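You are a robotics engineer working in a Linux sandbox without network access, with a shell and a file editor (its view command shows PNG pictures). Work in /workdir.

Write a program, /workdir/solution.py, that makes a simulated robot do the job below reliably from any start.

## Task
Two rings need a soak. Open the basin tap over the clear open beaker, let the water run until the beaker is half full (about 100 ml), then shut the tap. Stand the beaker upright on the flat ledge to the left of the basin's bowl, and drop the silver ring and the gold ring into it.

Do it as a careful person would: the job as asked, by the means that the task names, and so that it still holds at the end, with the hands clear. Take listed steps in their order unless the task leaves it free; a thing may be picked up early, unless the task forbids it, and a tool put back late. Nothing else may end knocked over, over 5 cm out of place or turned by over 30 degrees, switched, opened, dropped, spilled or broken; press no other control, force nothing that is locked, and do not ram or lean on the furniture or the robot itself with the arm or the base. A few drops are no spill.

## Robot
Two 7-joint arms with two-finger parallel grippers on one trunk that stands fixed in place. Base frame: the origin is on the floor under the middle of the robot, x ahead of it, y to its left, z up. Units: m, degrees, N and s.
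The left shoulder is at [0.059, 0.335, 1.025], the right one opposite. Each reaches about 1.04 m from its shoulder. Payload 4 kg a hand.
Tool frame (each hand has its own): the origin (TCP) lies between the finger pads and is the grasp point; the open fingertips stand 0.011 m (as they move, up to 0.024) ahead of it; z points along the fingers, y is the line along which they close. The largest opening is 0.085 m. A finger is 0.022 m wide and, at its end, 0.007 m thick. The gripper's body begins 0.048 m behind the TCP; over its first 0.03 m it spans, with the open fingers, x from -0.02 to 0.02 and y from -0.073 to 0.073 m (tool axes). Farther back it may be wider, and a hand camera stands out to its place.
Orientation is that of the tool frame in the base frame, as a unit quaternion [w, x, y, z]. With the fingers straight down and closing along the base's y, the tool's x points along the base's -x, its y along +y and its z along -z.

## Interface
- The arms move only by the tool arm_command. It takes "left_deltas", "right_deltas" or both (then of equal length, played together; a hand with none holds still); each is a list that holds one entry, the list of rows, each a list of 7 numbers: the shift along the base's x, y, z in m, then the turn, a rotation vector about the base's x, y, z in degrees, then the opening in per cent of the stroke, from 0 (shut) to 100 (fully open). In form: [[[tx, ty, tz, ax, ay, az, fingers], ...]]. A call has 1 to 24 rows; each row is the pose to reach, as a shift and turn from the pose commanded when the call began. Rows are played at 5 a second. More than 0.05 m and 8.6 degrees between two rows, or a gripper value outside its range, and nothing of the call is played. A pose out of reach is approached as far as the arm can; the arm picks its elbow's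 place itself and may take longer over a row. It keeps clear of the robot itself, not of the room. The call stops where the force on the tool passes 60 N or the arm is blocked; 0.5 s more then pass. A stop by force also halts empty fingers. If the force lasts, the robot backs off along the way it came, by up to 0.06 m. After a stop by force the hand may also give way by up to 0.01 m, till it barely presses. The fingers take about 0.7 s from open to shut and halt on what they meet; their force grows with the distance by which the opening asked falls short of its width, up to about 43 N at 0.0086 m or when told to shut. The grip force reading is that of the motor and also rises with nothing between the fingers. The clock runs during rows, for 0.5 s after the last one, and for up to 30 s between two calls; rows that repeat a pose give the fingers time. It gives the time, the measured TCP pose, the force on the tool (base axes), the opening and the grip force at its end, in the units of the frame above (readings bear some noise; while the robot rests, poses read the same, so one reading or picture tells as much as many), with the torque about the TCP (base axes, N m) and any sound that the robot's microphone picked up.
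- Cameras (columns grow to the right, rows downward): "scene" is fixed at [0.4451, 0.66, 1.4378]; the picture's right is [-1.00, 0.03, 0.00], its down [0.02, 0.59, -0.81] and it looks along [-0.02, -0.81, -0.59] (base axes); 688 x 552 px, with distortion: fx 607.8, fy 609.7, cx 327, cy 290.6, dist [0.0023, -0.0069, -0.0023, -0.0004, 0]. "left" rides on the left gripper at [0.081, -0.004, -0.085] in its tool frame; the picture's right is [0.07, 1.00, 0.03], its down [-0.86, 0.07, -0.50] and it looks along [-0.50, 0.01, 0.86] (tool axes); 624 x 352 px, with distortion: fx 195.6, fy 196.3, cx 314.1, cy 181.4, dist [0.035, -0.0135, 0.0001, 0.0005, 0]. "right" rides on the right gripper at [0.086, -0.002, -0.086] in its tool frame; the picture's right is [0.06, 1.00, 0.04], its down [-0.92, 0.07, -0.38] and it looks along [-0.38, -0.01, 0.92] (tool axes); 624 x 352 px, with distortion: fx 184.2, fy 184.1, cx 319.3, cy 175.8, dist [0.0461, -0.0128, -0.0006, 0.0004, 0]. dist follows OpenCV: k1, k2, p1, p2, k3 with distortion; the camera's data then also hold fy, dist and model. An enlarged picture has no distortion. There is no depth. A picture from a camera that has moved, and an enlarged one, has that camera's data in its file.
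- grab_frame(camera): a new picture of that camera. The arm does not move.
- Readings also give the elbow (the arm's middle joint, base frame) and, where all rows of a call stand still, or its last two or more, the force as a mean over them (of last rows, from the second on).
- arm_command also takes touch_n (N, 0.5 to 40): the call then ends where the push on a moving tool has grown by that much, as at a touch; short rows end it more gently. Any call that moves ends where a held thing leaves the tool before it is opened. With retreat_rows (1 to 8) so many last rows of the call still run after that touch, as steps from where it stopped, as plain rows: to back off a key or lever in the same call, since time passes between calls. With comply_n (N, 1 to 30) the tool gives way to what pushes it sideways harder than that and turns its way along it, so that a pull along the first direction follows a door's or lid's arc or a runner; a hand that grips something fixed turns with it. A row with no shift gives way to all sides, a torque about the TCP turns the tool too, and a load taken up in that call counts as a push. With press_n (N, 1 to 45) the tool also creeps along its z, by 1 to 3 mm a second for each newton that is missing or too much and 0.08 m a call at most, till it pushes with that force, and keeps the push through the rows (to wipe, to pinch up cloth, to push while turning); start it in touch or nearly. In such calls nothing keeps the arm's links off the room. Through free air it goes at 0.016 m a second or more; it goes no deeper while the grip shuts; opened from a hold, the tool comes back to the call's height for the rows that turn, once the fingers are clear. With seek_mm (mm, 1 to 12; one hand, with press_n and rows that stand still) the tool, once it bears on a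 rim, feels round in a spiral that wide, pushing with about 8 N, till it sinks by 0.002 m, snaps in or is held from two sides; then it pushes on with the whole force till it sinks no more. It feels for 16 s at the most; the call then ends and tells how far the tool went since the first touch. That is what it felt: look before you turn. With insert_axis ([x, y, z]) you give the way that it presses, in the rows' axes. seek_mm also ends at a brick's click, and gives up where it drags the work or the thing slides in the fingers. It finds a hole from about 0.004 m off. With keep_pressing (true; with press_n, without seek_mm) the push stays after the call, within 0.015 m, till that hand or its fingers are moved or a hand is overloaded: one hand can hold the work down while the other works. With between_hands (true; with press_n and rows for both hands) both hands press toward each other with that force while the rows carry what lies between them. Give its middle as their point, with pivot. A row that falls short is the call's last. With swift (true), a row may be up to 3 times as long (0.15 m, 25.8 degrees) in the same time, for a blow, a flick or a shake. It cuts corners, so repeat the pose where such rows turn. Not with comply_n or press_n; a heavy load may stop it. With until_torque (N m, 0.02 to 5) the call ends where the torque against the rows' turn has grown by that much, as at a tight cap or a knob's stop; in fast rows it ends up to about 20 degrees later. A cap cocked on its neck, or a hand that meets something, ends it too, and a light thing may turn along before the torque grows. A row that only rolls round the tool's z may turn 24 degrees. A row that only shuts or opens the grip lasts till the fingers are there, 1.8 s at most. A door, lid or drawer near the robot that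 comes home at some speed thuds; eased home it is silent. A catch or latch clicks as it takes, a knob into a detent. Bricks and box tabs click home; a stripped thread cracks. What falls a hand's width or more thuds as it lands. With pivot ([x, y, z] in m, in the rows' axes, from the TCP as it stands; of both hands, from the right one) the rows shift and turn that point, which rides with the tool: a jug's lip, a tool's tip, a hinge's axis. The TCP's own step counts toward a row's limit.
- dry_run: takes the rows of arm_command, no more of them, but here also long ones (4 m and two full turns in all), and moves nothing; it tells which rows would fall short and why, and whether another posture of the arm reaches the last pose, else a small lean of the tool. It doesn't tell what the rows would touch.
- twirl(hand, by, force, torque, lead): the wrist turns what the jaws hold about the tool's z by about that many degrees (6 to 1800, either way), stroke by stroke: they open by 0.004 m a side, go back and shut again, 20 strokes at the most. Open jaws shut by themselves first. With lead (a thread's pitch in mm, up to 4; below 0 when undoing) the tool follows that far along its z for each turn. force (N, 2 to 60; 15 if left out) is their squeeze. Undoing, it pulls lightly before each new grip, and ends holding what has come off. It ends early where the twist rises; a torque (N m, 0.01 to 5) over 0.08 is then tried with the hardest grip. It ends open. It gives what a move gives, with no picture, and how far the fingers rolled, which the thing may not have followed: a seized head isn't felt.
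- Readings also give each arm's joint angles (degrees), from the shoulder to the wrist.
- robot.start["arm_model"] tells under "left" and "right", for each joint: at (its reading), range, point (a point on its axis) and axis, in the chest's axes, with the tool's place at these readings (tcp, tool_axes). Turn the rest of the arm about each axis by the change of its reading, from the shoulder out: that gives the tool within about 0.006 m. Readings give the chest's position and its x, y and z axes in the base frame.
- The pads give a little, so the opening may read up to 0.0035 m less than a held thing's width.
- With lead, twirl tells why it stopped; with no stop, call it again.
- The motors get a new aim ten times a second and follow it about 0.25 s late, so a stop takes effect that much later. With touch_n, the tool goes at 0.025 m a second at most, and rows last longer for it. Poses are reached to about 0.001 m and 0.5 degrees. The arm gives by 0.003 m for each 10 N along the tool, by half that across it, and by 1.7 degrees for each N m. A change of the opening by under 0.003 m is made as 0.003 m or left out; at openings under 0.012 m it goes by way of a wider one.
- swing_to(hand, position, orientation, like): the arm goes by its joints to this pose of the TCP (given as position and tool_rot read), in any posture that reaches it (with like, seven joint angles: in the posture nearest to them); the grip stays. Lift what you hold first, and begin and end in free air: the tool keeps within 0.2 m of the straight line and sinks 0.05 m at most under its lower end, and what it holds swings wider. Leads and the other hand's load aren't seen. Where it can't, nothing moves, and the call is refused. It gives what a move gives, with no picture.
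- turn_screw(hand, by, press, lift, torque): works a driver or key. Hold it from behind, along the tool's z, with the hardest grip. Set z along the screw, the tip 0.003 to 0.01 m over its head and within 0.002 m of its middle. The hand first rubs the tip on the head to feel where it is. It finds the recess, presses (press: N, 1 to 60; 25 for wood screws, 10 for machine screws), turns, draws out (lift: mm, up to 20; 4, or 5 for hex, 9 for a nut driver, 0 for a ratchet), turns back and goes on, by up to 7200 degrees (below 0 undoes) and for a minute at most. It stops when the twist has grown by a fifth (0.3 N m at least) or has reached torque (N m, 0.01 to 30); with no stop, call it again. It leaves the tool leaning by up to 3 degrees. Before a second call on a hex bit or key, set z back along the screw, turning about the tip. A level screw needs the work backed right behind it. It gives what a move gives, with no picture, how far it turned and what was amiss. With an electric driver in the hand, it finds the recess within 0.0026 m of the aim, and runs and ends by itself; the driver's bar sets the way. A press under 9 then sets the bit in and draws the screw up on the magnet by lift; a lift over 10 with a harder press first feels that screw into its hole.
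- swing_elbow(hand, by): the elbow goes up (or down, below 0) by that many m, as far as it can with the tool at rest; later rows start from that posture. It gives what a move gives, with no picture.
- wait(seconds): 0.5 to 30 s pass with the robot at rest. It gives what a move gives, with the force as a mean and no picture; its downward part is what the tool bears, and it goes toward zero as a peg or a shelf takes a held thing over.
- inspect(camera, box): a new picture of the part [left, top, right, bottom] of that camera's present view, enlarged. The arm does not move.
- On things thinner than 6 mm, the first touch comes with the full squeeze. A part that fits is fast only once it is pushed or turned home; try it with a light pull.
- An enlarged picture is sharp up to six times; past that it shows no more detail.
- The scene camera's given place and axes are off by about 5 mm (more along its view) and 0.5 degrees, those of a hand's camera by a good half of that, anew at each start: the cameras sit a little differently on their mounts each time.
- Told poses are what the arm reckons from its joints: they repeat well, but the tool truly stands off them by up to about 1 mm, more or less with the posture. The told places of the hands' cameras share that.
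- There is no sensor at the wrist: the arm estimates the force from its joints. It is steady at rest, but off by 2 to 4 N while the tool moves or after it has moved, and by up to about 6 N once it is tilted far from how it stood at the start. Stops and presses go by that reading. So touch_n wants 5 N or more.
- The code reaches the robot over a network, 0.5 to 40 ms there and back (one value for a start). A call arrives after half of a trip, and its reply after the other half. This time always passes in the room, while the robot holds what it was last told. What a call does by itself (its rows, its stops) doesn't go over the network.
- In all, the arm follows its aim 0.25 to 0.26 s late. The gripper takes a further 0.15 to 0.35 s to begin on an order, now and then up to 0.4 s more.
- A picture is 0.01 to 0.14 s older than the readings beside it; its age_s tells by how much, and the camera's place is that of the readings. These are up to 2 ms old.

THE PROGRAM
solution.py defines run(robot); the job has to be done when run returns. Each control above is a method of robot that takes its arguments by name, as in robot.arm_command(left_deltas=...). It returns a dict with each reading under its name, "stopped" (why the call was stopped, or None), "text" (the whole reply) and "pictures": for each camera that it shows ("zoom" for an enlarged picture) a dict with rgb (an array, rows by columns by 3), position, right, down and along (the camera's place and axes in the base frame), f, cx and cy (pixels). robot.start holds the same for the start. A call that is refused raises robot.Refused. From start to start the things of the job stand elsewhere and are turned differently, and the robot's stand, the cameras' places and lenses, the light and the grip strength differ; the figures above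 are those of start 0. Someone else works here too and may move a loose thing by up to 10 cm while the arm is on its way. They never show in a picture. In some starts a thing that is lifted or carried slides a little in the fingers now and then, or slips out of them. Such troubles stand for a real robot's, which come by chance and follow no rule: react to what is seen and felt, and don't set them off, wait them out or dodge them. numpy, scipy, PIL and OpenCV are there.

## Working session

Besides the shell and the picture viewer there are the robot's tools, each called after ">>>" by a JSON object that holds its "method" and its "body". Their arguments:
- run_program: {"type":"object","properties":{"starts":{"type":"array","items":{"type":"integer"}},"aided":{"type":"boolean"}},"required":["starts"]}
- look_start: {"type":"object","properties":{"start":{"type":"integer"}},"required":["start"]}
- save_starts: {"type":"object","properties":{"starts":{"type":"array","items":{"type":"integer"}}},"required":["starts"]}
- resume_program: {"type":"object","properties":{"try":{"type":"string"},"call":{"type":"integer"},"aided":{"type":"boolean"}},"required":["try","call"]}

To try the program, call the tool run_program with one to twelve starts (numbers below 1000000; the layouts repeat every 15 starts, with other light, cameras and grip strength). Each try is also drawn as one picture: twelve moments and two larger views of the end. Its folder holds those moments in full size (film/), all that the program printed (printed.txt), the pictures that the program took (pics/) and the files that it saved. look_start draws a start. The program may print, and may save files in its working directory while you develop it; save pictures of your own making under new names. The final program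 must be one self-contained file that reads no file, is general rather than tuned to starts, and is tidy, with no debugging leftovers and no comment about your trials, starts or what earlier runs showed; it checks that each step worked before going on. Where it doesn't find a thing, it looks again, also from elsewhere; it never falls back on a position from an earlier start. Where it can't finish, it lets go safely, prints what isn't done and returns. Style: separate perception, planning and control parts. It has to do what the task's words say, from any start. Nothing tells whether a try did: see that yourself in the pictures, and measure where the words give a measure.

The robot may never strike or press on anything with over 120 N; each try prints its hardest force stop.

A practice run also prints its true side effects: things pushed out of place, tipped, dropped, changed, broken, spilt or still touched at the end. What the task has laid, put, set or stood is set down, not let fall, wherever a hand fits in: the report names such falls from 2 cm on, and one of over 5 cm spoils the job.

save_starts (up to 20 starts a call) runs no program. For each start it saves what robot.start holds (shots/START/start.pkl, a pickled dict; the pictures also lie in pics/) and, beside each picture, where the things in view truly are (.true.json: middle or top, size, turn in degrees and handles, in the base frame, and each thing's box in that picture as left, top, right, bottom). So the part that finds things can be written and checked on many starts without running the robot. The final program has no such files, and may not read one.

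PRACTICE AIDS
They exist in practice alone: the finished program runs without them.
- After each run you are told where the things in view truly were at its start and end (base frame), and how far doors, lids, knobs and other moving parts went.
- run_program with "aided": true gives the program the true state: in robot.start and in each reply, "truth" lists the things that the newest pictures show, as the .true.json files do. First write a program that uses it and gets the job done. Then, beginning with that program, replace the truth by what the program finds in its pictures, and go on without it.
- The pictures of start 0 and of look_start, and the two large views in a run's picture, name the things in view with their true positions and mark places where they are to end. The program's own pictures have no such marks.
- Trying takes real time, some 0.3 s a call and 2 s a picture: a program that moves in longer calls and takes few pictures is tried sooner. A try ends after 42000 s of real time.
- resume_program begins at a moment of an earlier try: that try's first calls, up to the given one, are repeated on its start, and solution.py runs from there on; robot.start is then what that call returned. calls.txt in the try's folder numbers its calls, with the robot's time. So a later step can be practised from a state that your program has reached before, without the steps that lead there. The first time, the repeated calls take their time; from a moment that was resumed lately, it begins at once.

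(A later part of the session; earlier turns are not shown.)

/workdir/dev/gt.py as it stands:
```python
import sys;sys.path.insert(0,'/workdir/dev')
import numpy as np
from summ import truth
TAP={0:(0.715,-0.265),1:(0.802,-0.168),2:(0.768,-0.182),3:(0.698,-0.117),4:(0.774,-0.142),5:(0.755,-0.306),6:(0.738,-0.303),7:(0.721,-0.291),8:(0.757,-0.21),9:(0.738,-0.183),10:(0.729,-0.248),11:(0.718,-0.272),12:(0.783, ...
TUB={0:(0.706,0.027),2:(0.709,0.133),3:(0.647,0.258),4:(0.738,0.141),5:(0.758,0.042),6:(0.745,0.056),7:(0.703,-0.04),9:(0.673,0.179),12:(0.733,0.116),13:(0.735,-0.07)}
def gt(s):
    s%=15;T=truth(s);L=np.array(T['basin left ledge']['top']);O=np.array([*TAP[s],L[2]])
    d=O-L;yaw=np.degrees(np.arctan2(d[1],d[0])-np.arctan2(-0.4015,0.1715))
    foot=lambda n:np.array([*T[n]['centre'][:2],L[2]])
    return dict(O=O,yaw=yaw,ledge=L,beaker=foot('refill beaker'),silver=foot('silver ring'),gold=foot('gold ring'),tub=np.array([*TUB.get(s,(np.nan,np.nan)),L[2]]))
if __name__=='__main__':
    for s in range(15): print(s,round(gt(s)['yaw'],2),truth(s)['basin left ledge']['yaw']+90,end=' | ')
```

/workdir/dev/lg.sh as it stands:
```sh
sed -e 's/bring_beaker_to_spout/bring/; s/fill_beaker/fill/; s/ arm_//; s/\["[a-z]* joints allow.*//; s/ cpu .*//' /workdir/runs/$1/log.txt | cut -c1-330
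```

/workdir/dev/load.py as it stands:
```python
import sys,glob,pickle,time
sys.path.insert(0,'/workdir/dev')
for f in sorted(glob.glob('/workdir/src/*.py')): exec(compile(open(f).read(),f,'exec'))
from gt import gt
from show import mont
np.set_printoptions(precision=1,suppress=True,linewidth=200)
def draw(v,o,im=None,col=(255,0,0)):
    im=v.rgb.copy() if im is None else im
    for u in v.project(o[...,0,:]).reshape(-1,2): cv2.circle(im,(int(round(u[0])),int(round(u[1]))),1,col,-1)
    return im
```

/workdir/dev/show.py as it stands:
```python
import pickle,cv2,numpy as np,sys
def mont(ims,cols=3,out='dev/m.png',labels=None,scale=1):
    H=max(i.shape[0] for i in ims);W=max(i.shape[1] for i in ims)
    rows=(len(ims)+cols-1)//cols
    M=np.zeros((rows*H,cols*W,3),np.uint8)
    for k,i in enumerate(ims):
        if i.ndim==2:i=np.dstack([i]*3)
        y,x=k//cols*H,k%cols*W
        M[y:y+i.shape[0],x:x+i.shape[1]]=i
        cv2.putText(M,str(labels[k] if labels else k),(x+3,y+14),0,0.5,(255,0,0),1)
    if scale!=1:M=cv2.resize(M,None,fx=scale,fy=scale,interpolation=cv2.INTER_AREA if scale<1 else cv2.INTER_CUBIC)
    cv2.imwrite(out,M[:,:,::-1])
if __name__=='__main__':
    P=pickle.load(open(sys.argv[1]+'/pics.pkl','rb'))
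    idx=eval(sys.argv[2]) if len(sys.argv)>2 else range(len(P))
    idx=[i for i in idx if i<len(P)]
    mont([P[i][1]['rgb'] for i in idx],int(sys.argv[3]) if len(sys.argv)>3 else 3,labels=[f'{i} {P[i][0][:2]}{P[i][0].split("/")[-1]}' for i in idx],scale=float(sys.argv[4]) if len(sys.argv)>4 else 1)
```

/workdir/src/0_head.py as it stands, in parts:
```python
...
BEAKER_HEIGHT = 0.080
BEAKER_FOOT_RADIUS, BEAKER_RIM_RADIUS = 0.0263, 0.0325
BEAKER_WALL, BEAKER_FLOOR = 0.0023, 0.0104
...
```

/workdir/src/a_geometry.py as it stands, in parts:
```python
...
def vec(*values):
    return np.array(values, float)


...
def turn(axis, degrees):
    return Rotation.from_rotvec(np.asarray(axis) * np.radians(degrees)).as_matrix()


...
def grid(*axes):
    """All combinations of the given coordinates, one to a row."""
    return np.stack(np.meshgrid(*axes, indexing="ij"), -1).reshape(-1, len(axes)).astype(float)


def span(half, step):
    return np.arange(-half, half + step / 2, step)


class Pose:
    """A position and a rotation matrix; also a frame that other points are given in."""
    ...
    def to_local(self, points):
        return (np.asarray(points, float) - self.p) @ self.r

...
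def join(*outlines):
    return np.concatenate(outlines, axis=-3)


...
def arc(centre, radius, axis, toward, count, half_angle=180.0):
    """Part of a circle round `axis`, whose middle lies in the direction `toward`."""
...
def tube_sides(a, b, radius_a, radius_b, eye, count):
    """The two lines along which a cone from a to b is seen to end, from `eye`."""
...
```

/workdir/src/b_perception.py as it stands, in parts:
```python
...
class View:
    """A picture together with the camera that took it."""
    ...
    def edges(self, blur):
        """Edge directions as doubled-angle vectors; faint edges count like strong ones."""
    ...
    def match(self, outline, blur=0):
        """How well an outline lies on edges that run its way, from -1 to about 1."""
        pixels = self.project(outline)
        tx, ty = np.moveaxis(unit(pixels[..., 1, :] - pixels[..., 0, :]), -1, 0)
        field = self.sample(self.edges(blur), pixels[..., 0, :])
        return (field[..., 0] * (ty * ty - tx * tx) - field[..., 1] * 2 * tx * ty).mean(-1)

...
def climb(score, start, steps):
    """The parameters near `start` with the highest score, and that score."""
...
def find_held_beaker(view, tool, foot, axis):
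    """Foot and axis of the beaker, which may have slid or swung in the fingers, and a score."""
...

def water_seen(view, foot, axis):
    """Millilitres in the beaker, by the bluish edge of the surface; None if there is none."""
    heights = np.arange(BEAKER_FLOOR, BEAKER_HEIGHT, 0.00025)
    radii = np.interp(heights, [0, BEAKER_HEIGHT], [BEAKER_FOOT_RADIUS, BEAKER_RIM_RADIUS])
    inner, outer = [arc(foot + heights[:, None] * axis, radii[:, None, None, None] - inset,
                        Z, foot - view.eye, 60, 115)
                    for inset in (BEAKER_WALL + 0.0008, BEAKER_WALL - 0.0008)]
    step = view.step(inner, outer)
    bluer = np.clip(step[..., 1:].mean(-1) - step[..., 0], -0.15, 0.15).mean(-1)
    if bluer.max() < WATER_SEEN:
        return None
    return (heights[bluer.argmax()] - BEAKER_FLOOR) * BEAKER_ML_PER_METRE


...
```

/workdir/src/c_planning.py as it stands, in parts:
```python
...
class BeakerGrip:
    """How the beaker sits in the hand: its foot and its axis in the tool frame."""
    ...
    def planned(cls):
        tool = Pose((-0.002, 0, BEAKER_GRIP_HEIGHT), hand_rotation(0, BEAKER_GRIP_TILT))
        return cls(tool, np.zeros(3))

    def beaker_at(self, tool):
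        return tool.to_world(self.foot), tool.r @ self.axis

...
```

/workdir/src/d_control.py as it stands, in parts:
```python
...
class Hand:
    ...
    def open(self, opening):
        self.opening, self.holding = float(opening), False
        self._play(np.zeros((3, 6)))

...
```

```bash
cd /workdir && ls runs/011_start21 runs/011_start21/film; grep -n "" runs/011_start21/calls.txt | sed -n '50,92p' | cut -c1-160; cat > dev/lever.py <<'E'
import sys,glob,re,numpy as np,pickle
np.set_printoptions(precision=1,suppress=True,linewidth=220)
for pre in sys.argv[1:]:
  for d in sorted(glob.glob(f'/workdir/runs/{pre}_start*'),key=lambda d:int(d.split('start')[1])):
    L=open(d+'/log.txt').read().split('\n');R=[]
    for l in L:
        m=re.match(r'([\d.]+) \S*/(pinch_lever|set_lever|leave_tap) arm_ left \[(.*?)\] F \[(.*?)\] w (\S+) (\S+) \[(.*?)\]',l)
        if m:R.append((m[2],np.array(eval(m[3])),np.array(eval(m[4])),float(m[5]),m[7].split()[3]))
    i=[k for k,r in enumerate(R) if r[0]=='set_lever'][0]-1
    j=[k for k,r in enumerate(R) if r[0]=='leave_tap'][0]
    P=pickle.load(open(d+'/pics.pkl','rb'));A=[]
    for n,p in P:
        if 'shut_tap' in n or 'let_water' in n:
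            for t in p['truth'] or []:
                if t.get('name')=='basin tap':A.append(t)
    print(d[-7:],'elb',R[i][4],*[f'{(r[1]-R[i][1])*1000} F{r[2]-R[i][2]} |' for r in R[i+1:j+1]])
print(A[-1] if A else P[30][1]['truth'])
E
python dev/lever.py 009 010 011
```

```text
runs/011_start21:
calls.txt
film
film.png
log.txt
pics
pics.pkl
printed.txt
solution.py

runs/011_start21/film:
00_0s.png
01_30s.png
02_43s.png
03_64s.png
04_77s.png
05_93s.png
06_106s.png
07_128s.png
08_146s.png
09_172s.png
10_193s.png
11_223s.png
50:50 84.4 s wait
51:51 85.5 s arm_command
52:52 86.5 s wait
53:53 86.5 s inspect
54:54 87.8 s wait
55:55 87.8 s inspect
56:56 89.0 s wait
57:57 89.0 s inspect
58:58 90.3 s wait
59:59 90.3 s inspect
60:60 91.5 s wait
61:61 91.5 s inspect
62:62 92.8 s wait
63:63 92.8 s inspect
64:64 94.0 s wait
65:65 94.0 s inspect
66:66 95.3 s wait
67:67 95.3 s inspect
68:68 96.5 s wait
69:69 96.5 s inspect
70:70 97.8 s wait
71:71 97.8 s inspect
72:72 99.5 s arm_command
73:73 101.0 s wait
74:74 101.0 s inspect
75:75 105.7 s wait
76:76 105.7 s inspect
77:77 106.7 s arm_command
78:78 108.2 s wait
79:79 108.2 s inspect
80:80 113.0 s wait
81:81 113.0 s inspect
82:82 114.7 s arm_command
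83:83 117.2 s arm_command
84:84 119.0 s arm_command
85:85 122.9 s arm_command
86:86 122.9 s inspect
87:87 128.5 s arm_command
88:88 128.5 s inspect
89:89 131.6 s arm_command
90:90 131.6 s inspect
91:91 137.2 s arm_command
92:92 137.2 s inspect
_start0 elb 58 [ 0.8 -0.5  4.8] F[ 3.5 -1.4 -2.1] | [-0.9  0.3 -1. ] F[3.4 0.2 2.6] | [-1.8  1.1 -3.8] F[2.3 0.2 0.6] |
_start1 elb 55 [ 1.1 -0.2  3.8] F[ 0.1 -0.2 -2. ] | [-0.3  0.4 -1.2] F[-1.2  2.5  2.5] | [-0.2  0.2 -4.2] F[-0.5  0.4  0.4] |
_start2 elb 59 [ 0.8 -0.1  3.5] F[ 1.6 -0.6 -3. ] | [-0.9 -0.3 -0.9] F[-1.7  0.2  3.6] | [-0.8 -0.4 -4.1] F[-0.2 -1.1  1.7] |
_start3 elb 85 [ 1.3 -0.2  4.4] F[ 1.5 -0.8 -2.4] | [-0.4  0.5 -0.7] F[-1.1  1.5  1.9] | [-0.4  0.5 -0.8] F[ 0.3 -0.3 -1.2] |
_start4 elb 68 [ 0.7 -0.6  4.1] F[ 0.9 -1.1 -2. ] | [-0.5  0.  -1.1] F[ 0.9 -1.3  3.4] | [-1.1  0.  -3.9] F[-0.5 -1.   0.7] |
_start5 elb 48 [ 1.  -0.6  5. ] F[ 2.2 -0.2 -1.2] | [-0.1  0.3 -1.2] F[2.2 3.1 0.3] | [-0.5 -0.3 -3.6] F[ 0.3  0.7 -0.4] |
_start6 elb 43 [ 0.9 -0.5  4.5] F[ 1.6  0.  -3. ] | [-0.4  0.4 -1.1] F[-0.2  1.4  4. ] | [-0.9  0.4 -3.7] F[ 1.2 -0.3  0.4] |
_start7 elb 50 [ 1.  -0.8  4.3] F[-0.7 -2.4 -1.9] | [-0.3  0.3 -1.2] F[-2.4  0.5  4.1] | [-0.2  0.5 -1.3] F[-0.4  0.5  1.1] |
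_start8 elb 60 [ 1.1 -0.4  4.2] F[-0.6  0.4 -1.1] | [-0.3 -0.1 -1.1] F[-0.3  1.7  3. ] | [-1.   0.2 -3.7] F[0.8 0.5 0.7] |
_start9 elb 67 [ 1.1 -0.1  3.9] F[-0.6 -0.1 -2.2] | [-0.5  0.5 -1.2] F[ 1.9 -2.   1.4] | [-1.2  0.8 -4. ] F[ 0.8 -0.6  0.4] |
start10 elb 58 [ 0.8 -0.3  3.6] F[ 2.7 -1.9 -2.5] | [-0.4  0.2 -1.2] F[ 3.2 -1.   3.1] | [-1.   0.5 -4.1] F[ 2.1 -0.   1.4] |
start11 elb 58 [ 0.7 -0.5  3.4] F[-2.1 -2.2 -3.4] | [-0.5  0.5 -1. ] F[-1.9  1.1  3. ] | [-0.4  0.9 -3.9] F[-0.7  0.2  0.6] |
start12 elb 64 [ 1.2 -0.5  3.9] F[ 0.2 -1.  -2.9] | [-0.5  0.1 -0.9] F[-0.7  1.4  2.5] | [-0.5  1.  -3.9] F[-0.1  2.1  0.3] |
start13 elb 46 [ 0.2 -0.6  1.9] F[ 0.7 -1.6 -2.9] | [ 0.8 -0.5  4.7] F[ 1.  -0.9 -4.9] | [-0.6  0.1 -1. ] F[ 0.  -0.   2.8] | [-0.5  0.  -5.1] F[-0.3  0.6 -0.1] |
start14 elb 68 [ 0.8 -0.4  4.2] F[ 1.2 -0.5 -3.2] | [-0.2  0.4 -1. ] F[1.9 0.9 3.4] | [-0.6  0.7 -3.9] F[0.9 0.6 1. ] |
start20 elb 38 [ 0.7 -1.1  3.2] F[-0.8 -0.8 -1.7] | [ 1.  -0.9  4.8] F[-1.9 -2.  -3.7] | [-0.2  0.2 -0.9] F[-1.6  0.5  2.3] | [-0.1  0.3 -1. ] F[-0.1 -0.7 -0.5] |
start21 elb 42 [ 1.  -0.6  5.2] F[-0.2 -3.7 -3.7] | [-0.2  0.   1.1] F[-4.3 -0.4  0.7] | [-0.7 -0.1 -1.2] F[-2.3 -1.6 -0.1] | [-0.1  1.5 -5. ] F[-0.6  0.1  0.6] |
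start22 elb 51 [ 0.8 -0.2  3.6] F[-0.1 -2.3 -2.6] | [-0.5  0.3 -1.2] F[ 1.9 -2.2  3.1] | [-0.6  1.  -4.3] F[ 0.8 -0.9  0.8] |
start23 elb 59 [ 0.8 -0.9  3.8] F[ 1.7 -1.1 -2.8] | [-0.5  0.1 -1.1] F[ 1.7 -0.8  1.9] | [-0.5  0.2 -4.3] F[0.7 0.6 1. ] |
start24 elb 67 [ 0.7 -0.6  4.1] F[ 1.7 -0.5 -2.5] | [-0.8 -0.4 -1.2] F[-1.5  1.2  1.6] | [-0.8 -0.3 -3.9] F[-0.5  0.9 -0. ] |
start25 elb 59 [ 1.1 -0.2  4. ] F[ 1.1 -1.9 -1.7] | [-0.2  0.3 -1. ] F[ 0.2 -1.7  3.9] | [-0.3  0.8 -4. ] F[-0.2 -1.   1.3] |
start26 elb 58 [ 1.1 -0.4  4.4] F[-0.8 -2.8 -4.7] | [-0.5  0.4 -1.2] F[-2.6 -1.5  1.3] | [-0.7  0.5 -4. ] F[ 0.1 -0.4 -1.3] |
start27 elb 64 [ 0.6 -0.6  4.6] F[ 1.  -0.8 -3.8] | [-0.4  0.3 -1.1] F[ 0.7 -0.7  2.5] | [-0.4  0.3 -1.1] F[ 1.3 -1.2  0. ] |
{'name': 'basin tap', 'centre': [0.751, -0.143, 0.925], 'handles': [[0.717, -0.131, 0.931]], 'moves': 'turns', 'axis': [0.34, 0.94, 0.0], 'pivot': [0.794, -0.159, 0.918], 'now': -0.0, 'shut_open': [0.0, 28.0]}
```

View /workdir/runs/011_start21/film.png

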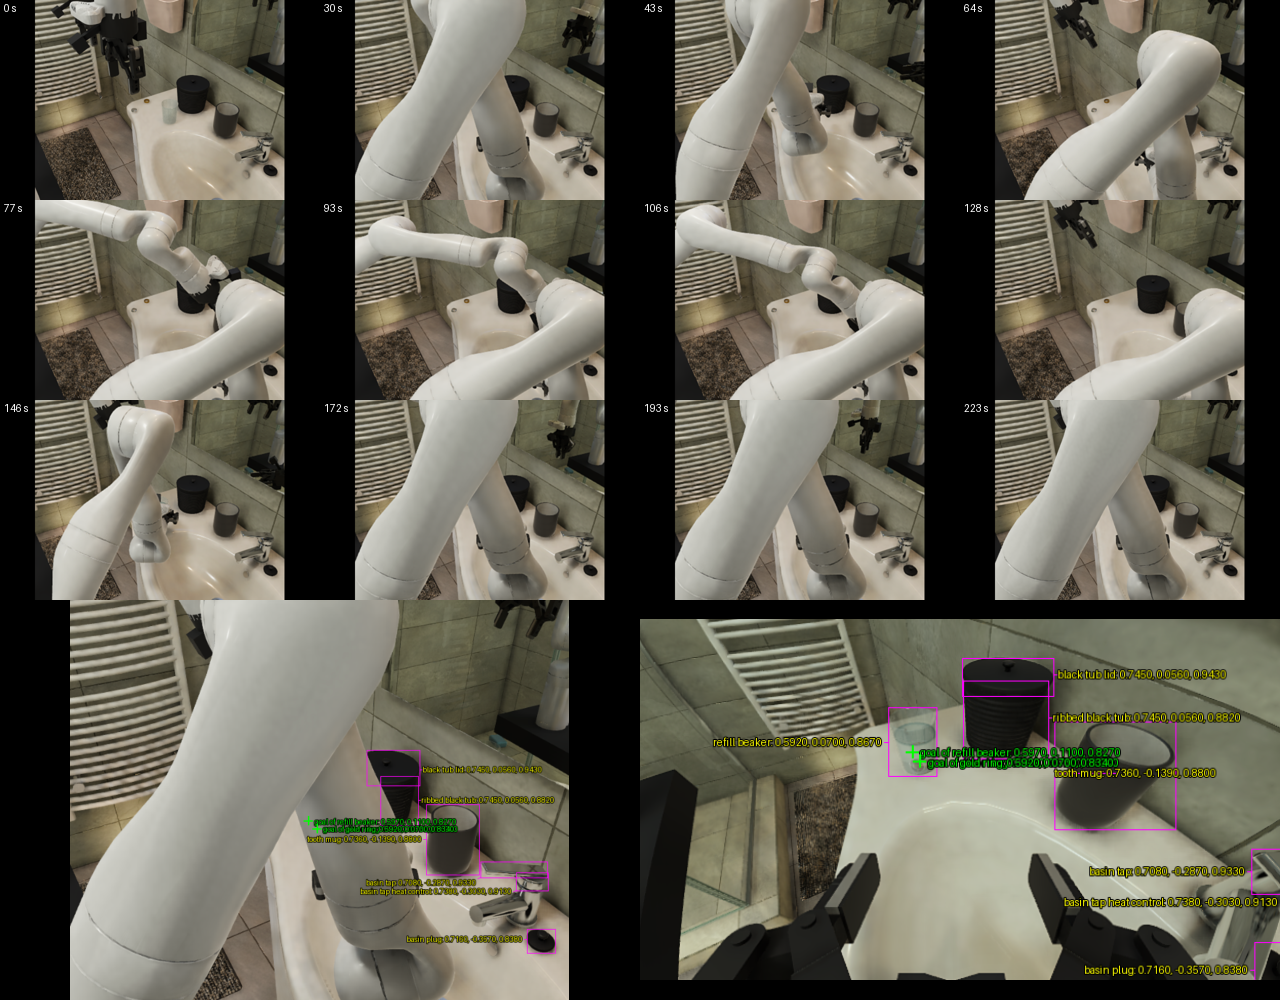

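```bash
cd /workdir && cat > dev/lever2.py <<'E'
import sys,glob,re,numpy as np,pickle
np.set_printoptions(precision=1,suppress=True,linewidth=220)
for pre in sys.argv[1:]:
  for d in sorted(glob.glob(f'/workdir/runs/{pre}_start*'),key=lambda d:int(d.split('start')[1])):
    P=pickle.load(open(d+'/pics.pkl','rb'));A=[]
    for n,p in P:
        if 'shut_tap' in n or 'let_water' in n:
            for t in p['truth'] or []:
                if t.get('name')=='basin tap':A.append(t['now'])
    L=open(d+'/log.txt').read().split('\n');w=[];on=False
    for l in L:
        m=re.match(r'([\d.]+) \S*(let_water_run|shut_tap)\S* PIC',l)
        if m:on=(float(m[1]),m[2])
        m=re.match(r'   > water_seen ([\d.]+)',l)
        if m and on:w.append((*on,float(m[1])));on=False
    run=[x for x in w if x[1]=='let_water_run'];sh=[round(x[2]) for x in w if x[1]=='shut_tap']
    print(d[-7:],[k for i,k in enumerate(A) if i==0 or A[i-1]!=k],'flow %.1f'%((run[-1][2]-run[-4][2])/(run[-1][0]-run[-4][0])),'last %.0f'%run[-1][2],sh)
E
python dev/lever2.py 009 010 011
```

```text
Traceback (most recent call last):
  File "/workdir/dev/lever2.py", line 17, in <module>
    print(d[-7:],[k for i,k in enumerate(A) if i==0 or A[i-1]!=k],'flow %.1f'%((run[-1][2]-run[-4][2])/(run[-1][0]-run[-4][0])),'last %.0f'%run[-1][2],sh)
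                                                                                ~~~^^^^
IndexError: list index out of range
```

View /workdir/runs/011_start21/film/06_106s.png

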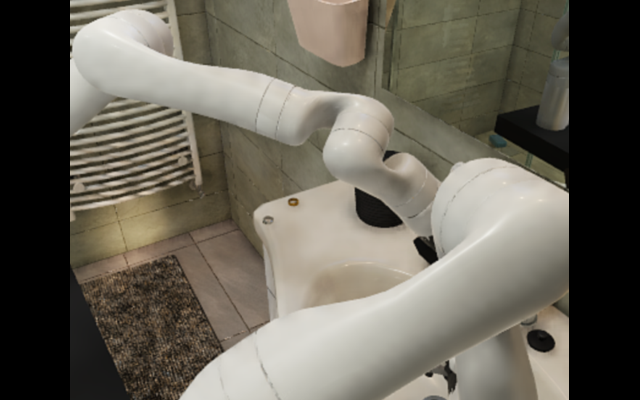

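```bash
cd /workdir && sh dev/lg.sh 009_start0 | grep -A3 "let_water.*PIC" | head -8; sed -i 's/water_seen/water_\\w+/' dev/lever2.py; python dev/lever2.py 009 010 011 2>&1 | tail -30; python dev/lever2.py 011
```

```text
None do/fill_and_stand_beaker/fill/_let/let_water_run/check_beaker PIC 16 right
   > find_held_beaker [ 0.6037 -0.2558  0.7764] [-0.0071 -0.0108  0.9999] 0.4942
   > water_seen 5.340000000000005
77.3 do/fill_and_stand_beaker/fill/_let/let_water_run wait right [0.6037, -0.2565, 0.828] F [-1.18, -2.19, 1.52] w 0.0628 25.6 [-14  58  10 122  64 -78  -4] ('LF', [1.21, -2.04, -1.47])  
None do/fill_and_stand_beaker/fill/_let/let_water_run/check_beaker PIC 17 right
   > find_held_beaker [ 0.6038 -0.2557  0.7764] [-0.007  -0.0107  0.9999] 0.5083
   > water_seen 14.685000000000013
78.6 do/fill_and_stand_beaker/fill/_let/let_water_run wait right [0.6037, -0.2565, 0.828] F [-1.18, -2.19, 1.45] w 0.0628 25.6 [-14  58  10 122  64 -78  -4] ('LF', [1.08, -1.92, -1.65])  
Traceback (most recent call last):
  File "/workdir/dev/lever2.py", line 17, in <module>
    print(d[-7:],[k for i,k in enumerate(A) if i==0 or A[i-1]!=k],'flow %.1f'%((run[-1][2]-run[-4][2])/(run[-1][0]-run[-4][0])),'last %.0f'%run[-1][2],sh)
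                                                                                ~~~^^^^
IndexError: list index out of rangeTraceback (most recent call last):
  File "/workdir/dev/lever2.py", line 17, in <module>
    print(d[-7:],[k for i,k in enumerate(A) if i==0 or A[i-1]!=k],'flow %.1f'%((run[-1][2]-run[-4][2])/(run[-1][0]-run[-4][0])),'last %.0f'%run[-1][2],sh)
                                                                                ~~~^^^^
IndexError: list index out of range
```

```bash
cd /workdir && sed -i 's/\\S\* PIC/\\S* wait/' dev/lever2.py; python dev/lever2.py 009 010 011 2>&1 | tail -30; sh dev/lg.sh 011_start21 | grep "PIC" | grep -n "pinch_lever\|shut_tap"; cat dev/pp.py
```

```text
_start0 [3.1, 3.2, 3.3, -0.0] flow 6.9 last 100 [100, 100]
_start1 [2.4, 2.5, 2.6, 2.7, 2.8, -0.0] flow 4.7 last 99 [101, 101]
_start2 [2.3, 2.4, 2.5, 2.6, 2.7, 2.8, -0.0] flow 4.7 last 99 [100, 100]
_start3 [2.6, 2.7, 2.8, 2.9, 3.0, -0.0] flow 5.6 last 102 [102, 102]
_start4 [2.4, 2.5, 2.6, 2.7, 2.8, 2.9, 3.0, -0.0] flow 5.3 last 103 [105, 103]
_start5 [3.1, 3.2, 3.3, 0.0] flow 6.7 last 99 [101, 101]
_start6 [2.7, 2.8, 2.9, 3.0, 3.1, -0.0] flow 5.6 last 102 [105, 105]
_start7 [2.7, 2.8, 2.9, -0.0] flow 5.1 last 100 [100, 101]
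_start8 [2.6, 2.7, 2.8, 2.9, 3.0, 3.2, 3.3, 3.4, -0.0] flow 6.7 last 98 [100, 100]
_start9 [2.3, 2.5, 2.6, 2.7, 2.8, 2.9, 3.0, 3.1, -0.0] flow 5.6 last 97 [101, 101]
start10 [2.2, 2.4, 2.5, 2.6, 2.7, 2.8, 2.9, 3.0, 3.1, -0.0] flow 6.3 last 97 [97, 97]
start11 [2.5, 2.9, 3.0, 3.1, 3.2, 3.3, 3.4, 3.5, -0.0] flow 6.7 last 101 [104, 104]
start12 [2.3, 2.4, 2.5, 2.6, 2.7, 2.8, 2.9, -0.0] flow 5.1 last 97 [99, 99]
start13 [0.4, 0.8, 1.1, 1.2, 2.6, 2.7, 2.8, 2.9, 3.0, 3.1, 3.2, 3.3, -0.0] flow 6.0 last 95 [99, 99]
start14 [2.5, 2.6, 2.7, 2.8, 2.9, 3.0, 3.1, -0.0] flow 5.8 last 99 [99, 99]
start20 [1.5, 1.6, 1.7, 2.7, 2.8, 2.9, -0.0] flow 5.3 last 97 [97, 97]
start21 [3.6, 3.7, 3.8, 2.1, 0.8] flow 7.9 last 100 [116, 125, 126, 126]
start22 [2.2, 2.7, 2.8, 2.9, 3.0, 3.1, 3.2, 3.3, -0.0] flow 6.3 last 102 [104, 103]
start23 [2.2, 2.3, 2.4, 2.5, 2.6, -0.0] flow 4.1 last 100 [93, 93]
start24 [2.3, 2.4, 2.5, 2.6, 2.7, 2.8, -0.0] flow 4.8 last 100 [101, 101]
start25 [2.5, 2.6, 2.7, 2.8, 2.9, 3.0, -0.0] flow 5.4 last 98 [99, 99]
start26 [2.7, 2.8, 2.9, 3.0, 3.1, 3.2, -0.0] flow 6.3 last 101 [103, 103]
start27 [2.9, 3.0, 3.1, 3.2, 3.3, -0.0] flow 6.3 last 98 [100, 100]
20:None do/fill_and_stand_beaker/fill/pinch_lever/look_at_tap PIC 19 left
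31:None do/fill_and_stand_beaker/fill/shut_tap/check_beaker PIC 30 right
32:None do/fill_and_stand_beaker/fill/shut_tap/check_beaker PIC 31 right
33:None do/fill_and_stand_beaker/fill/shut_tap/check_beaker PIC 32 right
34:None do/fill_and_stand_beaker/fill/shut_tap/check_beaker PIC 33 right
exec(open('/workdir/dev/load.py').read())
ims=[];lab=[]
for a in sys.argv[3:]:
    d,idx=a.split(':');P=pickle.load(open(f'runs/{d}/pics.pkl','rb'))
    for i in eval('['+idx+']'): ims.append(P[i][1]['rgb']);lab.append(f"{d} {i} {P[i][0].split('/')[-1]}")
mont(ims,int(sys.argv[1]),labels=lab,scale=float(sys.argv[2]))
```

```bash
cd /workdir && sh dev/lg.sh 011_start23 | grep -A2 "check_beaker PIC" | grep -v "^--" | sed 's/None do.fill_and_stand_beaker.//' | paste - - - | sed 's/  */ /g' | tail -11 | cut -c1-200; python dev/pp.py 3 0.65 011_start23:36,37,38,39,40,43
```

```text
fill/_let/let_water_run/check_beaker PIC 33 right	 > find_held_beaker [ 0.6455 -0.2105 0.7849] [-0.0004 -0.0091 1. ] 0.4672	 > water_seen 79.43250000000008
fill/_let/let_water_run/check_beaker PIC 34 right	 > find_held_beaker [ 0.6455 -0.2104 0.7848] [-0.0007 -0.0095 1. ] 0.4774	 > water_seen 84.77250000000008
fill/_let/let_water_run/check_beaker PIC 35 right	 > find_held_beaker [ 0.6454 -0.2104 0.7849] [-0.0009 -0.0097 1. ] 0.4839	 > water_seen 89.44500000000008
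fill/_let/let_water_run/check_beaker PIC 36 right	 > find_held_beaker [ 0.6455 -0.2104 0.7849] [-0.0008 -0.0096 1. ] 0.4916	 > water_seen 95.45250000000009
fill/_let/let_water_run/check_beaker PIC 37 right	 > find_held_beaker [ 0.6455 -0.2105 0.7848] [-0.0005 -0.0093 1. ] 0.4933	 > water_seen 100.12500000000009
fill/shut_tap/check_beaker PIC 38 right	 > find_held_beaker [ 0.6503 -0.2062 0.7831] [-0.0467 -0.0609 0.997 ] 0.4683	 > water_seen 92.78250000000008
fill/shut_tap/check_beaker PIC 39 right	 > find_held_beaker [ 0.6504 -0.2062 0.783 ] [-0.0476 -0.0619 0.9969] 0.4669	 > water_seen 92.78250000000008
set_beaker_down/carry_beaker/check_beaker PIC 41 right	 > find_held_beaker [ 0.5657 -0.2123 0.7857] [0.0066 0.0108 0.9999] 0.4962	 > water_seen 100.12500000000009
set_beaker_down/carry_beaker/check_beaker PIC 42 right	 > find_held_beaker [ 0.5583 -0.1092 0.8517] [-0.0025 -0.0127 0.9999] 0.4944	 > water_seen 96.78750000000008
set_beaker_down/carry_beaker/check_beaker PIC 43 right	 > find_held_beaker [0.5634 0.1398 0.8508] [-0.0126 -0.0246 0.9996] 0.5043	 > water_seen 94.11750000000008
set_beaker_down/carry_beaker/check_beaker PIC 44 right	 > find_held_beaker [0.5854 0.1708 0.8512] [ 0.0048 -0.0007 1. ] 0.5169	 > water_seen 95.45250000000009
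```

View /workdir/dev/m.png

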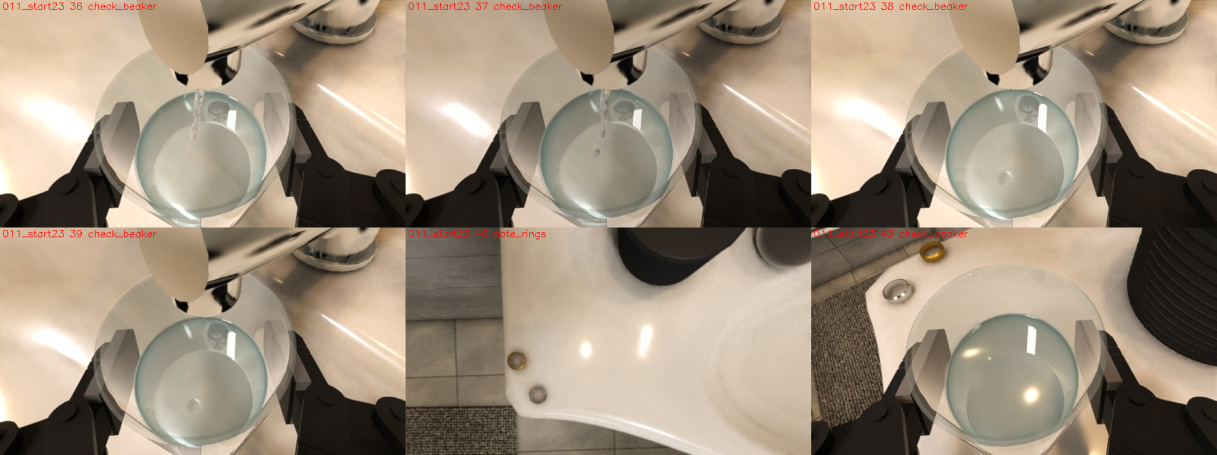

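```bash
cd /workdir && cat dev/load.py | head -40; cat > dev/held.py <<'E'
exec(open('/workdir/dev/load.py').read())
from multiprocessing import Pool
def fhb(view, tool, foot, axis, margin):
    def score(parameters, blur, shifts=0.0):
        up = turn(tool.r[:, 1], parameters[3]) @ axis
        top = parameters[:3] + shifts
        base = top - BEAKER_HEIGHT * up
        outline = join(arc(top, BEAKER_RIM_RADIUS, up, view.eye - top, 40),
                       arc(top, BEAKER_RIM_RADIUS - BEAKER_WALL, up, view.eye - top, 24, 90),
                       arc(base, BEAKER_FOOT_RADIUS, up, view.eye - base, 16, 60),
                       tube_sides(base, top, BEAKER_FOOT_RADIUS, BEAKER_RIM_RADIUS - 0.001,
                                  view.eye, 12))
        return view.match(outline, blur) - margin * min(abs(parameters[3]), 5)
    rim = foot + BEAKER_HEIGHT * axis
    shifts = grid(span(0.016, 0.001), span(0.002, 0.001), span(0.016, 0.001)) @ tool.r.T
    rim = rim + shifts[score(vec(*rim, 0), 2.5, shifts).argmax()]
    best = max((vec(*rim, swing) for swing in span(20, 1)), key=lambda p: score(p, 2.5))
    for blur in (2.5, 1):
        best, value = climb(lambda p: score(p, blur), best, [0.001, 0.001, 0.001, 1.0])
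    axis = turn(tool.r[:, 1], best[3]) @ axis
    return best[:3] - BEAKER_HEIGHT * axis, axis, value
def one(d):
    P=pickle.load(open(d+'/pics.pkl','rb'));out=d[-7:]
    for margin in (0,0.01):
        g=None;T=[];W=[]
        for n,p in P:
            if 'check_beaker' not in n:continue
            tool=Pose(*p['tool']);v=View(p,p['corr'])
            if g is None:g=BeakerGrip.planned();g.foot,g.axis=p['grip']
            f,a,s=fhb(v,tool,*g.beaker_at(tool),margin);g=BeakerGrip(tool,f,a)
            T.append(np.degrees(np.arctan2(g.axis[0],-g.axis[2])))
            if 'shut_tap' in n or 'set_beaker' in n:W.append(round(water_seen(v,f,a)))
        out+=f' | tilt {min(T):.1f}..{max(T):.1f} {W}'
    return out
D=[d for pre in sys.argv[1:] for d in sorted(glob.glob(f'/workdir/runs/{pre}_start*'))]
with Pool(4) as p:print('\n'.join(p.map(one,D)))
E
nproc; time python dev/held.py 009 010 011
```

```text
import sys,glob,pickle,time
sys.path.insert(0,'/workdir/dev')
for f in sorted(glob.glob('/workdir/src/*.py')): exec(compile(open(f).read(),f,'exec'))
from gt import gt
from show import mont
np.set_printoptions(precision=1,suppress=True,linewidth=200)
def draw(v,o,im=None,col=(255,0,0)):
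    im=v.rgb.copy() if im is None else im
    for u in v.project(o[...,0,:]).reshape(-1,2): cv2.circle(im,(int(round(u[0])),int(round(u[1]))),1,col,-1)
    return im
2
_start0 | tilt 68.3..70.2 [100, 100, 99, 99, 99, 98] | tilt 69.5..70.2 [100, 101, 100, 99, 99, 98]
_start1 | tilt 69.4..70.9 [101, 101, 99, 107, 100, 101] | tilt 70.6..70.9 [101, 101, 100, 100, 100, 101]
_start2 | tilt 69.8..70.2 [100, 100, 99, 99, 99, 99] | tilt 69.8..70.1 [100, 100, 99, 100, 99, 99]
_start3 | tilt 69.7..71.0 [102, 102, 100, 101, 99, 101] | tilt 70.7..70.9 [102, 102, 101, 102, 99, 101]
_start4 | tilt 69.3..70.5 [105, 103, 103, 103, 102, 102] | tilt 70.1..70.5 [105, 105, 103, 103, 102, 102]
_start5 | tilt 69.6..70.5 [101, 101, 101, 101, 101, 101] | tilt 69.7..70.4 [101, 101, 101, 101, 101, 101]
start10 | tilt 69.4..70.7 [97, 97, 97, 97, 97, 97] | tilt 69.5..70.7 [97, 97, 97, 97, 97, 97]
start11 | tilt 70.9..71.3 [104, 104, 103, 103, 102, 101] | tilt 70.9..71.3 [104, 104, 103, 103, 102, 101]
start12 | tilt 69.3..70.1 [99, 99, 97, 97, 97, 99] | tilt 69.6..70.1 [99, 99, 97, 97, 97, 99]
start13 | tilt 70.7..71.4 [99, 99, 98, 97, 97, 98] | tilt 70.7..71.3 [99, 99, 98, 98, 97, 98]
start14 | tilt 70.9..71.0 [99, 99, 99, 98, 99, 99] | tilt 70.9..71.0 [99, 99, 99, 98, 99, 99]
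_start6 | tilt 68.7..70.4 [105, 105, 103, 104, 105, 105] | tilt 68.7..70.4 [105, 105, 103, 104, 104, 105]
_start7 | tilt 70.0..70.8 [100, 101, 98, 98, 97, 97] | tilt 70.1..70.8 [101, 101, 98, 98, 97, 97]
_start8 | tilt 69.0..70.5 [100, 100, 99, 99, 100, 99] | tilt 69.4..70.5 [100, 100, 100, 99, 100, 100]
_start9 | tilt 70.8..71.7 [101, 101, 100, 100, 100, 99] | tilt 70.8..71.6 [101, 101, 100, 100, 100, 99]
start20 | tilt 69.9..72.2 [97, 97, 95, 96, 96, 95] | tilt 70.2..71.3 [97, 97, 95, 96, 101, 94]
start21 | tilt 71.3..72.3 [116, 125, 126, 126, 125, 125, 126, 126] | tilt 71.3..72.3 [116, 125, 126, 126, 125, 125, 126, 126]
start22 | tilt 70.5..70.7 [104, 103, 103, 103, 103, 103] | tilt 70.5..70.7 [104, 104, 103, 103, 103, 103]
start23 | tilt 63.9..69.7 [93, 93, 100, 97, 94, 95] | tilt 69.5..69.7 [100, 100, 101, 99, 100, 100]
start24 | tilt 70.0..71.0 [101, 101, 101, 101, 123, 100] | tilt 70.1..71.0 [101, 101, 101, 101, 123, 100]
start25 | tilt 70.0..70.8 [99, 99, 98, 98, 97, 96] | tilt 70.1..70.8 [101, 99, 97, 98, 97, 97]
start26 | tilt 70.7..72.1 [103, 103, 101, 102, 101, 101] | tilt 70.7..72.1 [103, 103, 101, 102, 101, 101]
start27 | tilt 69.8..70.8 [100, 100, 101, 100, 100, 98] | tilt 69.8..70.8 [100, 100, 101, 100, 101, 98]
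real	2m18.419s
user	4m22.734s
sys	0m8.453s
```

```bash
cd /workdir && sh dev/lg.sh 011_start24 | grep -A2 "check_beaker PIC" | grep -v "^--" | sed 's/None do.fill_and_stand_beaker.//' | paste - - - | sed 's/  */ /g' | tail -4 | cut -c1-200; python dev/pp.py 3 0.65 011_start24:39,40,41
```

```text
set_beaker_down/carry_beaker/check_beaker PIC 38 right	 > find_held_beaker [ 0.5493 -0.204 0.7718] [ 0.0115 -0.0021 0.9999] 0.4821	 > water_seen 100.79250000000009
set_beaker_down/carry_beaker/check_beaker PIC 39 right	 > find_held_beaker [ 0.5277 -0.1036 0.8394] [ 0.0042 -0.0043 1. ] 0.5263	 > water_seen 100.79250000000009
set_beaker_down/carry_beaker/check_beaker PIC 40 right	 > find_held_beaker [0.5084 0.1242 0.8285] [ 0.0019 -0.0094 1. ] 0.4817	 > water_seen 122.8200000000001
set_beaker_down/carry_beaker/check_beaker PIC 41 right	 > find_held_beaker [0.527 0.157 0.8499] [0.0087 0.0029 1. ] 0.4818	 > water_seen 100.12500000000009
```

View /workdir/dev/m.png

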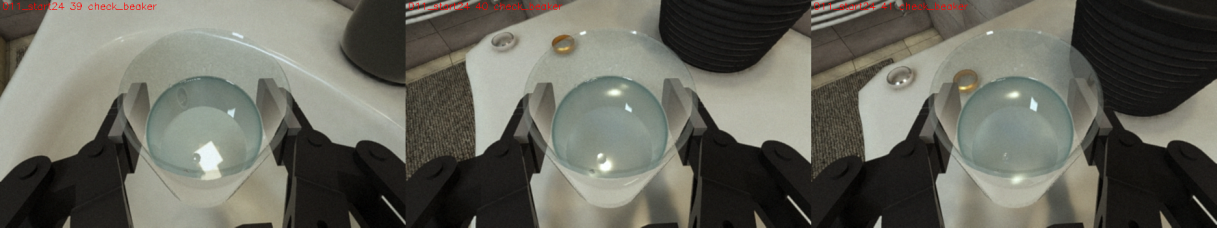

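```bash
cd /workdir && python - <<'E'
import re
s=open('src/b_perception.py').read()
a=s.index("        return view.match(outline, blur)\n\n    rim = foot + BEAKER_HEIGHT * axis")
b=s.index("def water_seen")
s=s[:a]+'''        return view.match(outline, blur) - 0.01 * min(abs(parameters[3]), 5)

    def refined(guess, blur):
        return climb(lambda p: score(p, blur), guess, [0.001, 0.001, 0.001, 1.0])

    unmoved = vec(*(foot + BEAKER_HEIGHT * axis), 0)
    shifts = grid(span(0.016, 0.001), span(0.002, 0.001), span(0.016, 0.001)) @ tool.r.T
    rim = unmoved[:3] + shifts[score(unmoved, 2.5, shifts).argmax()]
    moved = max((vec(*rim, swing) for swing in span(20, 1)), key=lambda p: score(p, 2.5))
    near, far = refined(unmoved, 1), refined(refined(moved, 2.5)[0], 1)
    best, value = far if far[1] > 1.15 * near[1] else near
    axis = turn(tool.r[:, 1], best[3]) @ axis
    return best[:3] - BEAKER_HEIGHT * axis, axis, value


'''+s[b:]
open('src/b_perception.py','w').write(s)
E
cat > dev/held.py <<'E'
exec(open('/workdir/dev/load.py').read())
from multiprocessing import Pool
def one(d):
    P=pickle.load(open(d+'/pics.pkl','rb'));out=d[-7:];rng=np.random.default_rng(len(P))
    g=None;T=[];W=[];F=[];S=[];E=[];k=0
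    for n,p in P:
        if 'check_beaker' not in n:continue
        tool=Pose(*p['tool']);v=View(p,p['corr'])
        if g is None:g=BeakerGrip.planned();g.foot,g.axis=p['grip'];f0=g.foot
        f,a,s=find_held_beaker(v,tool,*g.beaker_at(tool));g=BeakerGrip(tool,f,a);S.append(s)
        T.append(np.degrees(np.arctan2(g.axis[0],-g.axis[2])));F.append((g.foot-f0)@g.axis*1000)
        if 'shut_tap' in n or 'set_beaker' in n:W.append(round(water_seen(v,f,a)))
        k+=1
        if k%6==0:
            r=rng.uniform(.002,.012);th=rng.uniform(0,6.28);R=turn(tool.r[:,1],rng.choice([0,0,rng.uniform(-12,12)]))
            f2=tool.p+R@(f-tool.p)+tool.r@vec(r*np.cos(th),0,r*np.sin(th))
            f3,a3,s3=find_held_beaker(v,tool,f2,R@a);E.append(np.linalg.norm(f3-f)*1000)
    return out+f' tilt {min(T):.1f}..{max(T):.1f} dz {min(F):.1f}..{max(F):.1f} s {min(S):.2f} {W} err {np.array(E)}'
D=[d for pre in sys.argv[1:] for d in sorted(glob.glob(f'/workdir/runs/{pre}_start*'))]
with Pool(2) as p:print('\n'.join(p.map(one,D)))
E
time python dev/held.py 009 010 011
```

```text
_start0 tilt 69.5..70.2 dz 0.7..1.8 s 0.49 [101, 101, 100, 99, 99, 98] err [0.2 0.  0.  0.1]
_start1 tilt 70.6..70.9 dz 1.4..2.2 s 0.49 [101, 101, 100, 100, 100, 101] err [ 3.3 20.8  6.2  0.9  0.1]
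_start2 tilt 69.8..70.1 dz 0.2..0.8 s 0.48 [101, 100, 99, 99, 99, 99] err [ 0.  23.8  0.1  0.   0. ]
_start3 tilt 70.6..70.9 dz 2.4..3.4 s 0.50 [102, 102, 101, 102, 99, 101] err [0.1 0.  0.1 0. ]
_start4 tilt 69.4..70.5 dz 2.6..3.7 s 0.45 [104, 104, 103, 103, 102, 102] err [0.  0.  0.1 0. ]
_start5 tilt 69.7..70.4 dz 1.2..1.7 s 0.45 [101, 101, 101, 101, 101, 101] err [0.1 0.  0.  0. ]
start10 tilt 69.5..70.7 dz 1.9..6.2 s 0.45 [97, 97, 97, 97, 97, 97] err [0.1 0.1 0.  0. ]
start11 tilt 70.9..71.2 dz 0.4..1.4 s 0.48 [104, 104, 103, 103, 102, 101] err [0.  0.7 0.  0.1]
start12 tilt 69.6..70.1 dz 1.4..2.3 s 0.47 [99, 99, 97, 97, 97, 99] err [ 0.2 19.4  0.1  0. ]
start13 tilt 70.7..71.3 dz 2.3..3.2 s 0.48 [99, 99, 98, 98, 98, 98] err [0.1 0.1 0.1 0. ]
start14 tilt 70.9..71.0 dz 1.4..2.6 s 0.49 [99, 99, 99, 98, 99, 99] err [0. 0. 0. 0.]
_start6 tilt 68.7..70.4 dz 1.6..2.2 s 0.48 [105, 105, 103, 104, 104, 105] err [14.5  0.   0.   0. ]
_start7 tilt 70.5..70.8 dz -0.1..1.5 s 0.48 [100, 100, 98, 98, 97, 97] err [ 2.5 20.5  5.7  2.1]
_start8 tilt 69.4..70.5 dz 1.2..2.5 s 0.44 [100, 100, 99, 99, 100, 99] err [0.1 0.2 0.  0.1]
_start9 tilt 70.8..71.6 dz 2.9..4.4 s 0.47 [101, 101, 100, 100, 100, 99] err [ 0.1 25.7  7.9  4.7]
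start20 tilt 70.3..70.7 dz 0.3..1.7 s 0.39 [97, 97, 95, 96, 101, 99] err [ 9.5  0.  14.2  0. ]
start21 tilt 71.3..72.3 dz 4.6..8.5 s 0.45 [116, 125, 126, 126, 125, 125, 125, 126] err [ 0.1 22.5  0.3 30.5]
start22 tilt 70.5..70.7 dz 1.7..2.1 s 0.46 [104, 104, 103, 103, 103, 103] err [ 0.1 14.7 10.1  0.7]
start23 tilt 69.5..69.7 dz 0.6..1.0 s 0.45 [100, 100, 101, 99, 99, 100] err [0.1 0.  0.  0.  0.9]
start24 tilt 70.2..71.0 dz 0.4..1.7 s 0.44 [101, 101, 101, 101, 100, 100] err [0.  0.  0.  0.1]
start25 tilt 70.0..70.7 dz 2.1..3.4 s 0.45 [100, 100, 97, 99, 99, 97] err [0.3 0.2 0.3 1.4]
start26 tilt 70.7..72.1 dz 0.8..6.1 s 0.41 [103, 103, 101, 102, 101, 101] err [ 0.1 25.8  0.1  9.4]
start27 tilt 69.9..70.8 dz 1.4..2.3 s 0.47 [100, 100, 101, 100, 101, 98] err [ 2.7 12.3  0.   9.7]
real	1m31.423s
user	2m48.455s
sys	0m4.410s
```

```bash
cd /workdir && cat > dev/slide2.py <<'E'
exec(open('/workdir/dev/load.py').read())
for d in [d for pre in sys.argv[1:] for d in sorted(glob.glob(f'/workdir/runs/{pre}_start*'))]:
    P=pickle.load(open(d+'/pics.pkl','rb'));out=d[-7:];last=None
    for i,(n,p) in enumerate(P):
        if 'check_beaker' not in n:continue
        tool=Pose(*p['tool'])
        t=[t for t in p['truth'] if t['name']=='refill beaker']
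        if not t:continue
        c=tool.to_local(t[0]['centre'])*1000
        if last is None or np.linalg.norm(c-last)>2:
            g=P[i+1][1]['grip'];e=(g[0]+.04*g[1])*1000
            out+=f' | {i} {c} est {e}';last=c
    print(out)
print(t)
E
python dev/slide2.py 009 010 011
```

```text
_start0 | 9 [-11.8  -0.2   4.1] est [-10.3  -0.4   3.2]
_start1 | 9 [-10.5  -0.5   6.2] est [-9.2 -0.1  4.8]
_start2 | 9 [-11.9   0.6   6.8] est [-10.5  -0.4   5.2]
_start3 | 9 [-14.1   0.4   9.9] est [-8.1  2.5  3.4]
_start4 | 9 [-10.3  -0.5   4.1] est [-9.   0.2  2.9]
_start5 | 9 [-11.2  -0.8   5.6] est [-10.    0.1   4.4]
start10 | 9 [-9.9 -0.1  3.5] est [-8.9 -0.2  2.8] | 12 [-6.7 -0.3  3. ] est [-5.3 -0.2  2.3]
start11 | 9 [-10.9  -0.3   6.6] est [-10.3  -0.4   5.1]
start12 | 11 [-11.4   0.6   6. ] est [-8.9  0.   3.8]
start13 | 9 [-8.6  1.   3.2] est [-9.   0.2  2.3]
start14 | 9 [-10.2   0.1   4.3] est [-9.4 -0.3  3. ]
_start6 | 9 [-10.5  -0.4   3.7] est [-8.9 -0.8  3.5]
_start7 | 11 [-11.1   0.2   5.9] est [-9.8 -0.   4.8]
_start8 | 9 [-9.9  0.7  4.7] est [-9.2 -0.   4. ] | 32 [-9.2 -0.8  3.4] est [-8.4 -0.2  2.9]
_start9 | 11 [-10.1   0.3   2.7] est [-8.9  0.2  1.6]
start20 | 13 [-11.5   0.2   5.4] est [-10.   -0.4   3.7]
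start21 | 13 [-8.6  0.4  2.4] est [-7.6  0.1  1.8] | 14 [-4.7  0.3  1.4] est [-3.8  0.3  0.9]
start22 | 11 [-9.   0.1  6.1] est [-8.6 -0.1  5.6]
start23 | 11 [-10.7   0.2   5.5] est [-9.7  0.2  5.7]
start24 | 11 [-11.7  -0.5   5.2] est [-20.7  -0.2   9.1]
start25 | 11 [-9.1 -0.1  4.1] est [-8.  -0.2  2.7]
start26 | 11 [-10.9   0.9   4.4] est [-10.5  -0.1   3.6] | 14 [-6.7  0.1  2.7] est [-5.8 -0.   2.2]
start27 | 11 [-11.2  -0.2   6.1] est [-9.7 -0.1  5.3]
[{'name': 'refill beaker', 'centre': [0.57, 0.193, 0.876], 'size': [0.066, 0.063, 0.08], 'yaw': 74.0, 'tilt': 0, 'foot_top_z': [0.835, 0.916]}]
```

```bash
cd /workdir && cat > dev/held_ref.py <<'E'
exec(open('/workdir/dev/load.py').read())
from multiprocessing import Pool
def one(d):
    P=pickle.load(open(d+'/pics.pkl','rb'));g=None;R=[];tilts=set()
    for i,(n,p) in enumerate(P):
        if 'check_beaker' not in n:continue
        tilts|={t['tilt'] for t in p['truth'] if t['name']=='refill beaker'}
        if 'let_water' in n and i%6:continue
        tool=Pose(*p['tool']);v=View(p,p['corr'])
        if g is None:g=BeakerGrip.planned();g.foot,g.axis=p['grip']
        f,a,s=find_held_beaker(v,tool,*g.beaker_at(tool));g=BeakerGrip(tool,f,a)
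        R.append((d[-7:]+':%d'%i,p,f,a))
    return R,tilts
D=[d for pre in sys.argv[1:] for d in sorted(glob.glob(f'/workdir/runs/{pre}_start*'))]
with Pool(2) as p:O=p.map(one,D)
print([max(o[1]) for o in O]);R=[r for o in O for r in o[0]];print(len(R));pickle.dump(R,open('/tmp/held.pkl','wb'))
E
time python dev/held_ref.py 009 010 011
cat > dev/held_show.py <<'E'
exec(open('/workdir/dev/load.py').read())
R={r[0]:r for r in pickle.load(open('/tmp/held.pkl','rb'))};ims=[]
for k in sys.argv[1:]:
    _,p,f,up=R[k];v=View(p,p['corr']);top=f+BEAKER_HEIGHT*up;base=f
    o=join(arc(top, BEAKER_RIM_RADIUS, up, v.eye - top, 40),arc(top, BEAKER_RIM_RADIUS - BEAKER_WALL, up, v.eye - top, 24, 90),arc(base, BEAKER_FOOT_RADIUS, up, v.eye - base, 16, 60),tube_sides(base, top, BEAKER_FOOT_RADIUS, BEAKER_RIM_RADIUS - 0.001,v.eye, 12))
    e=np.clip(np.linalg.norm(v.edges(0),axis=-1)*255,0,255).astype(np.uint8)
    ims+=[draw(v,o)[:,112:512],np.dstack([e]*3)[:,112:512]]
mont(ims,2,scale=1.4)
E
python dev/held_show.py start24:40 start23:38
```

```text
[1, 1, 1, 1, 1, 1, 1, 1, 1, 1, 1, 1, 1, 2, 1, 2, 1, 1, 6, 1, 1, 1, 1]
340
real	0m42.963s
user	1m17.522s
sys	0m3.790s
```

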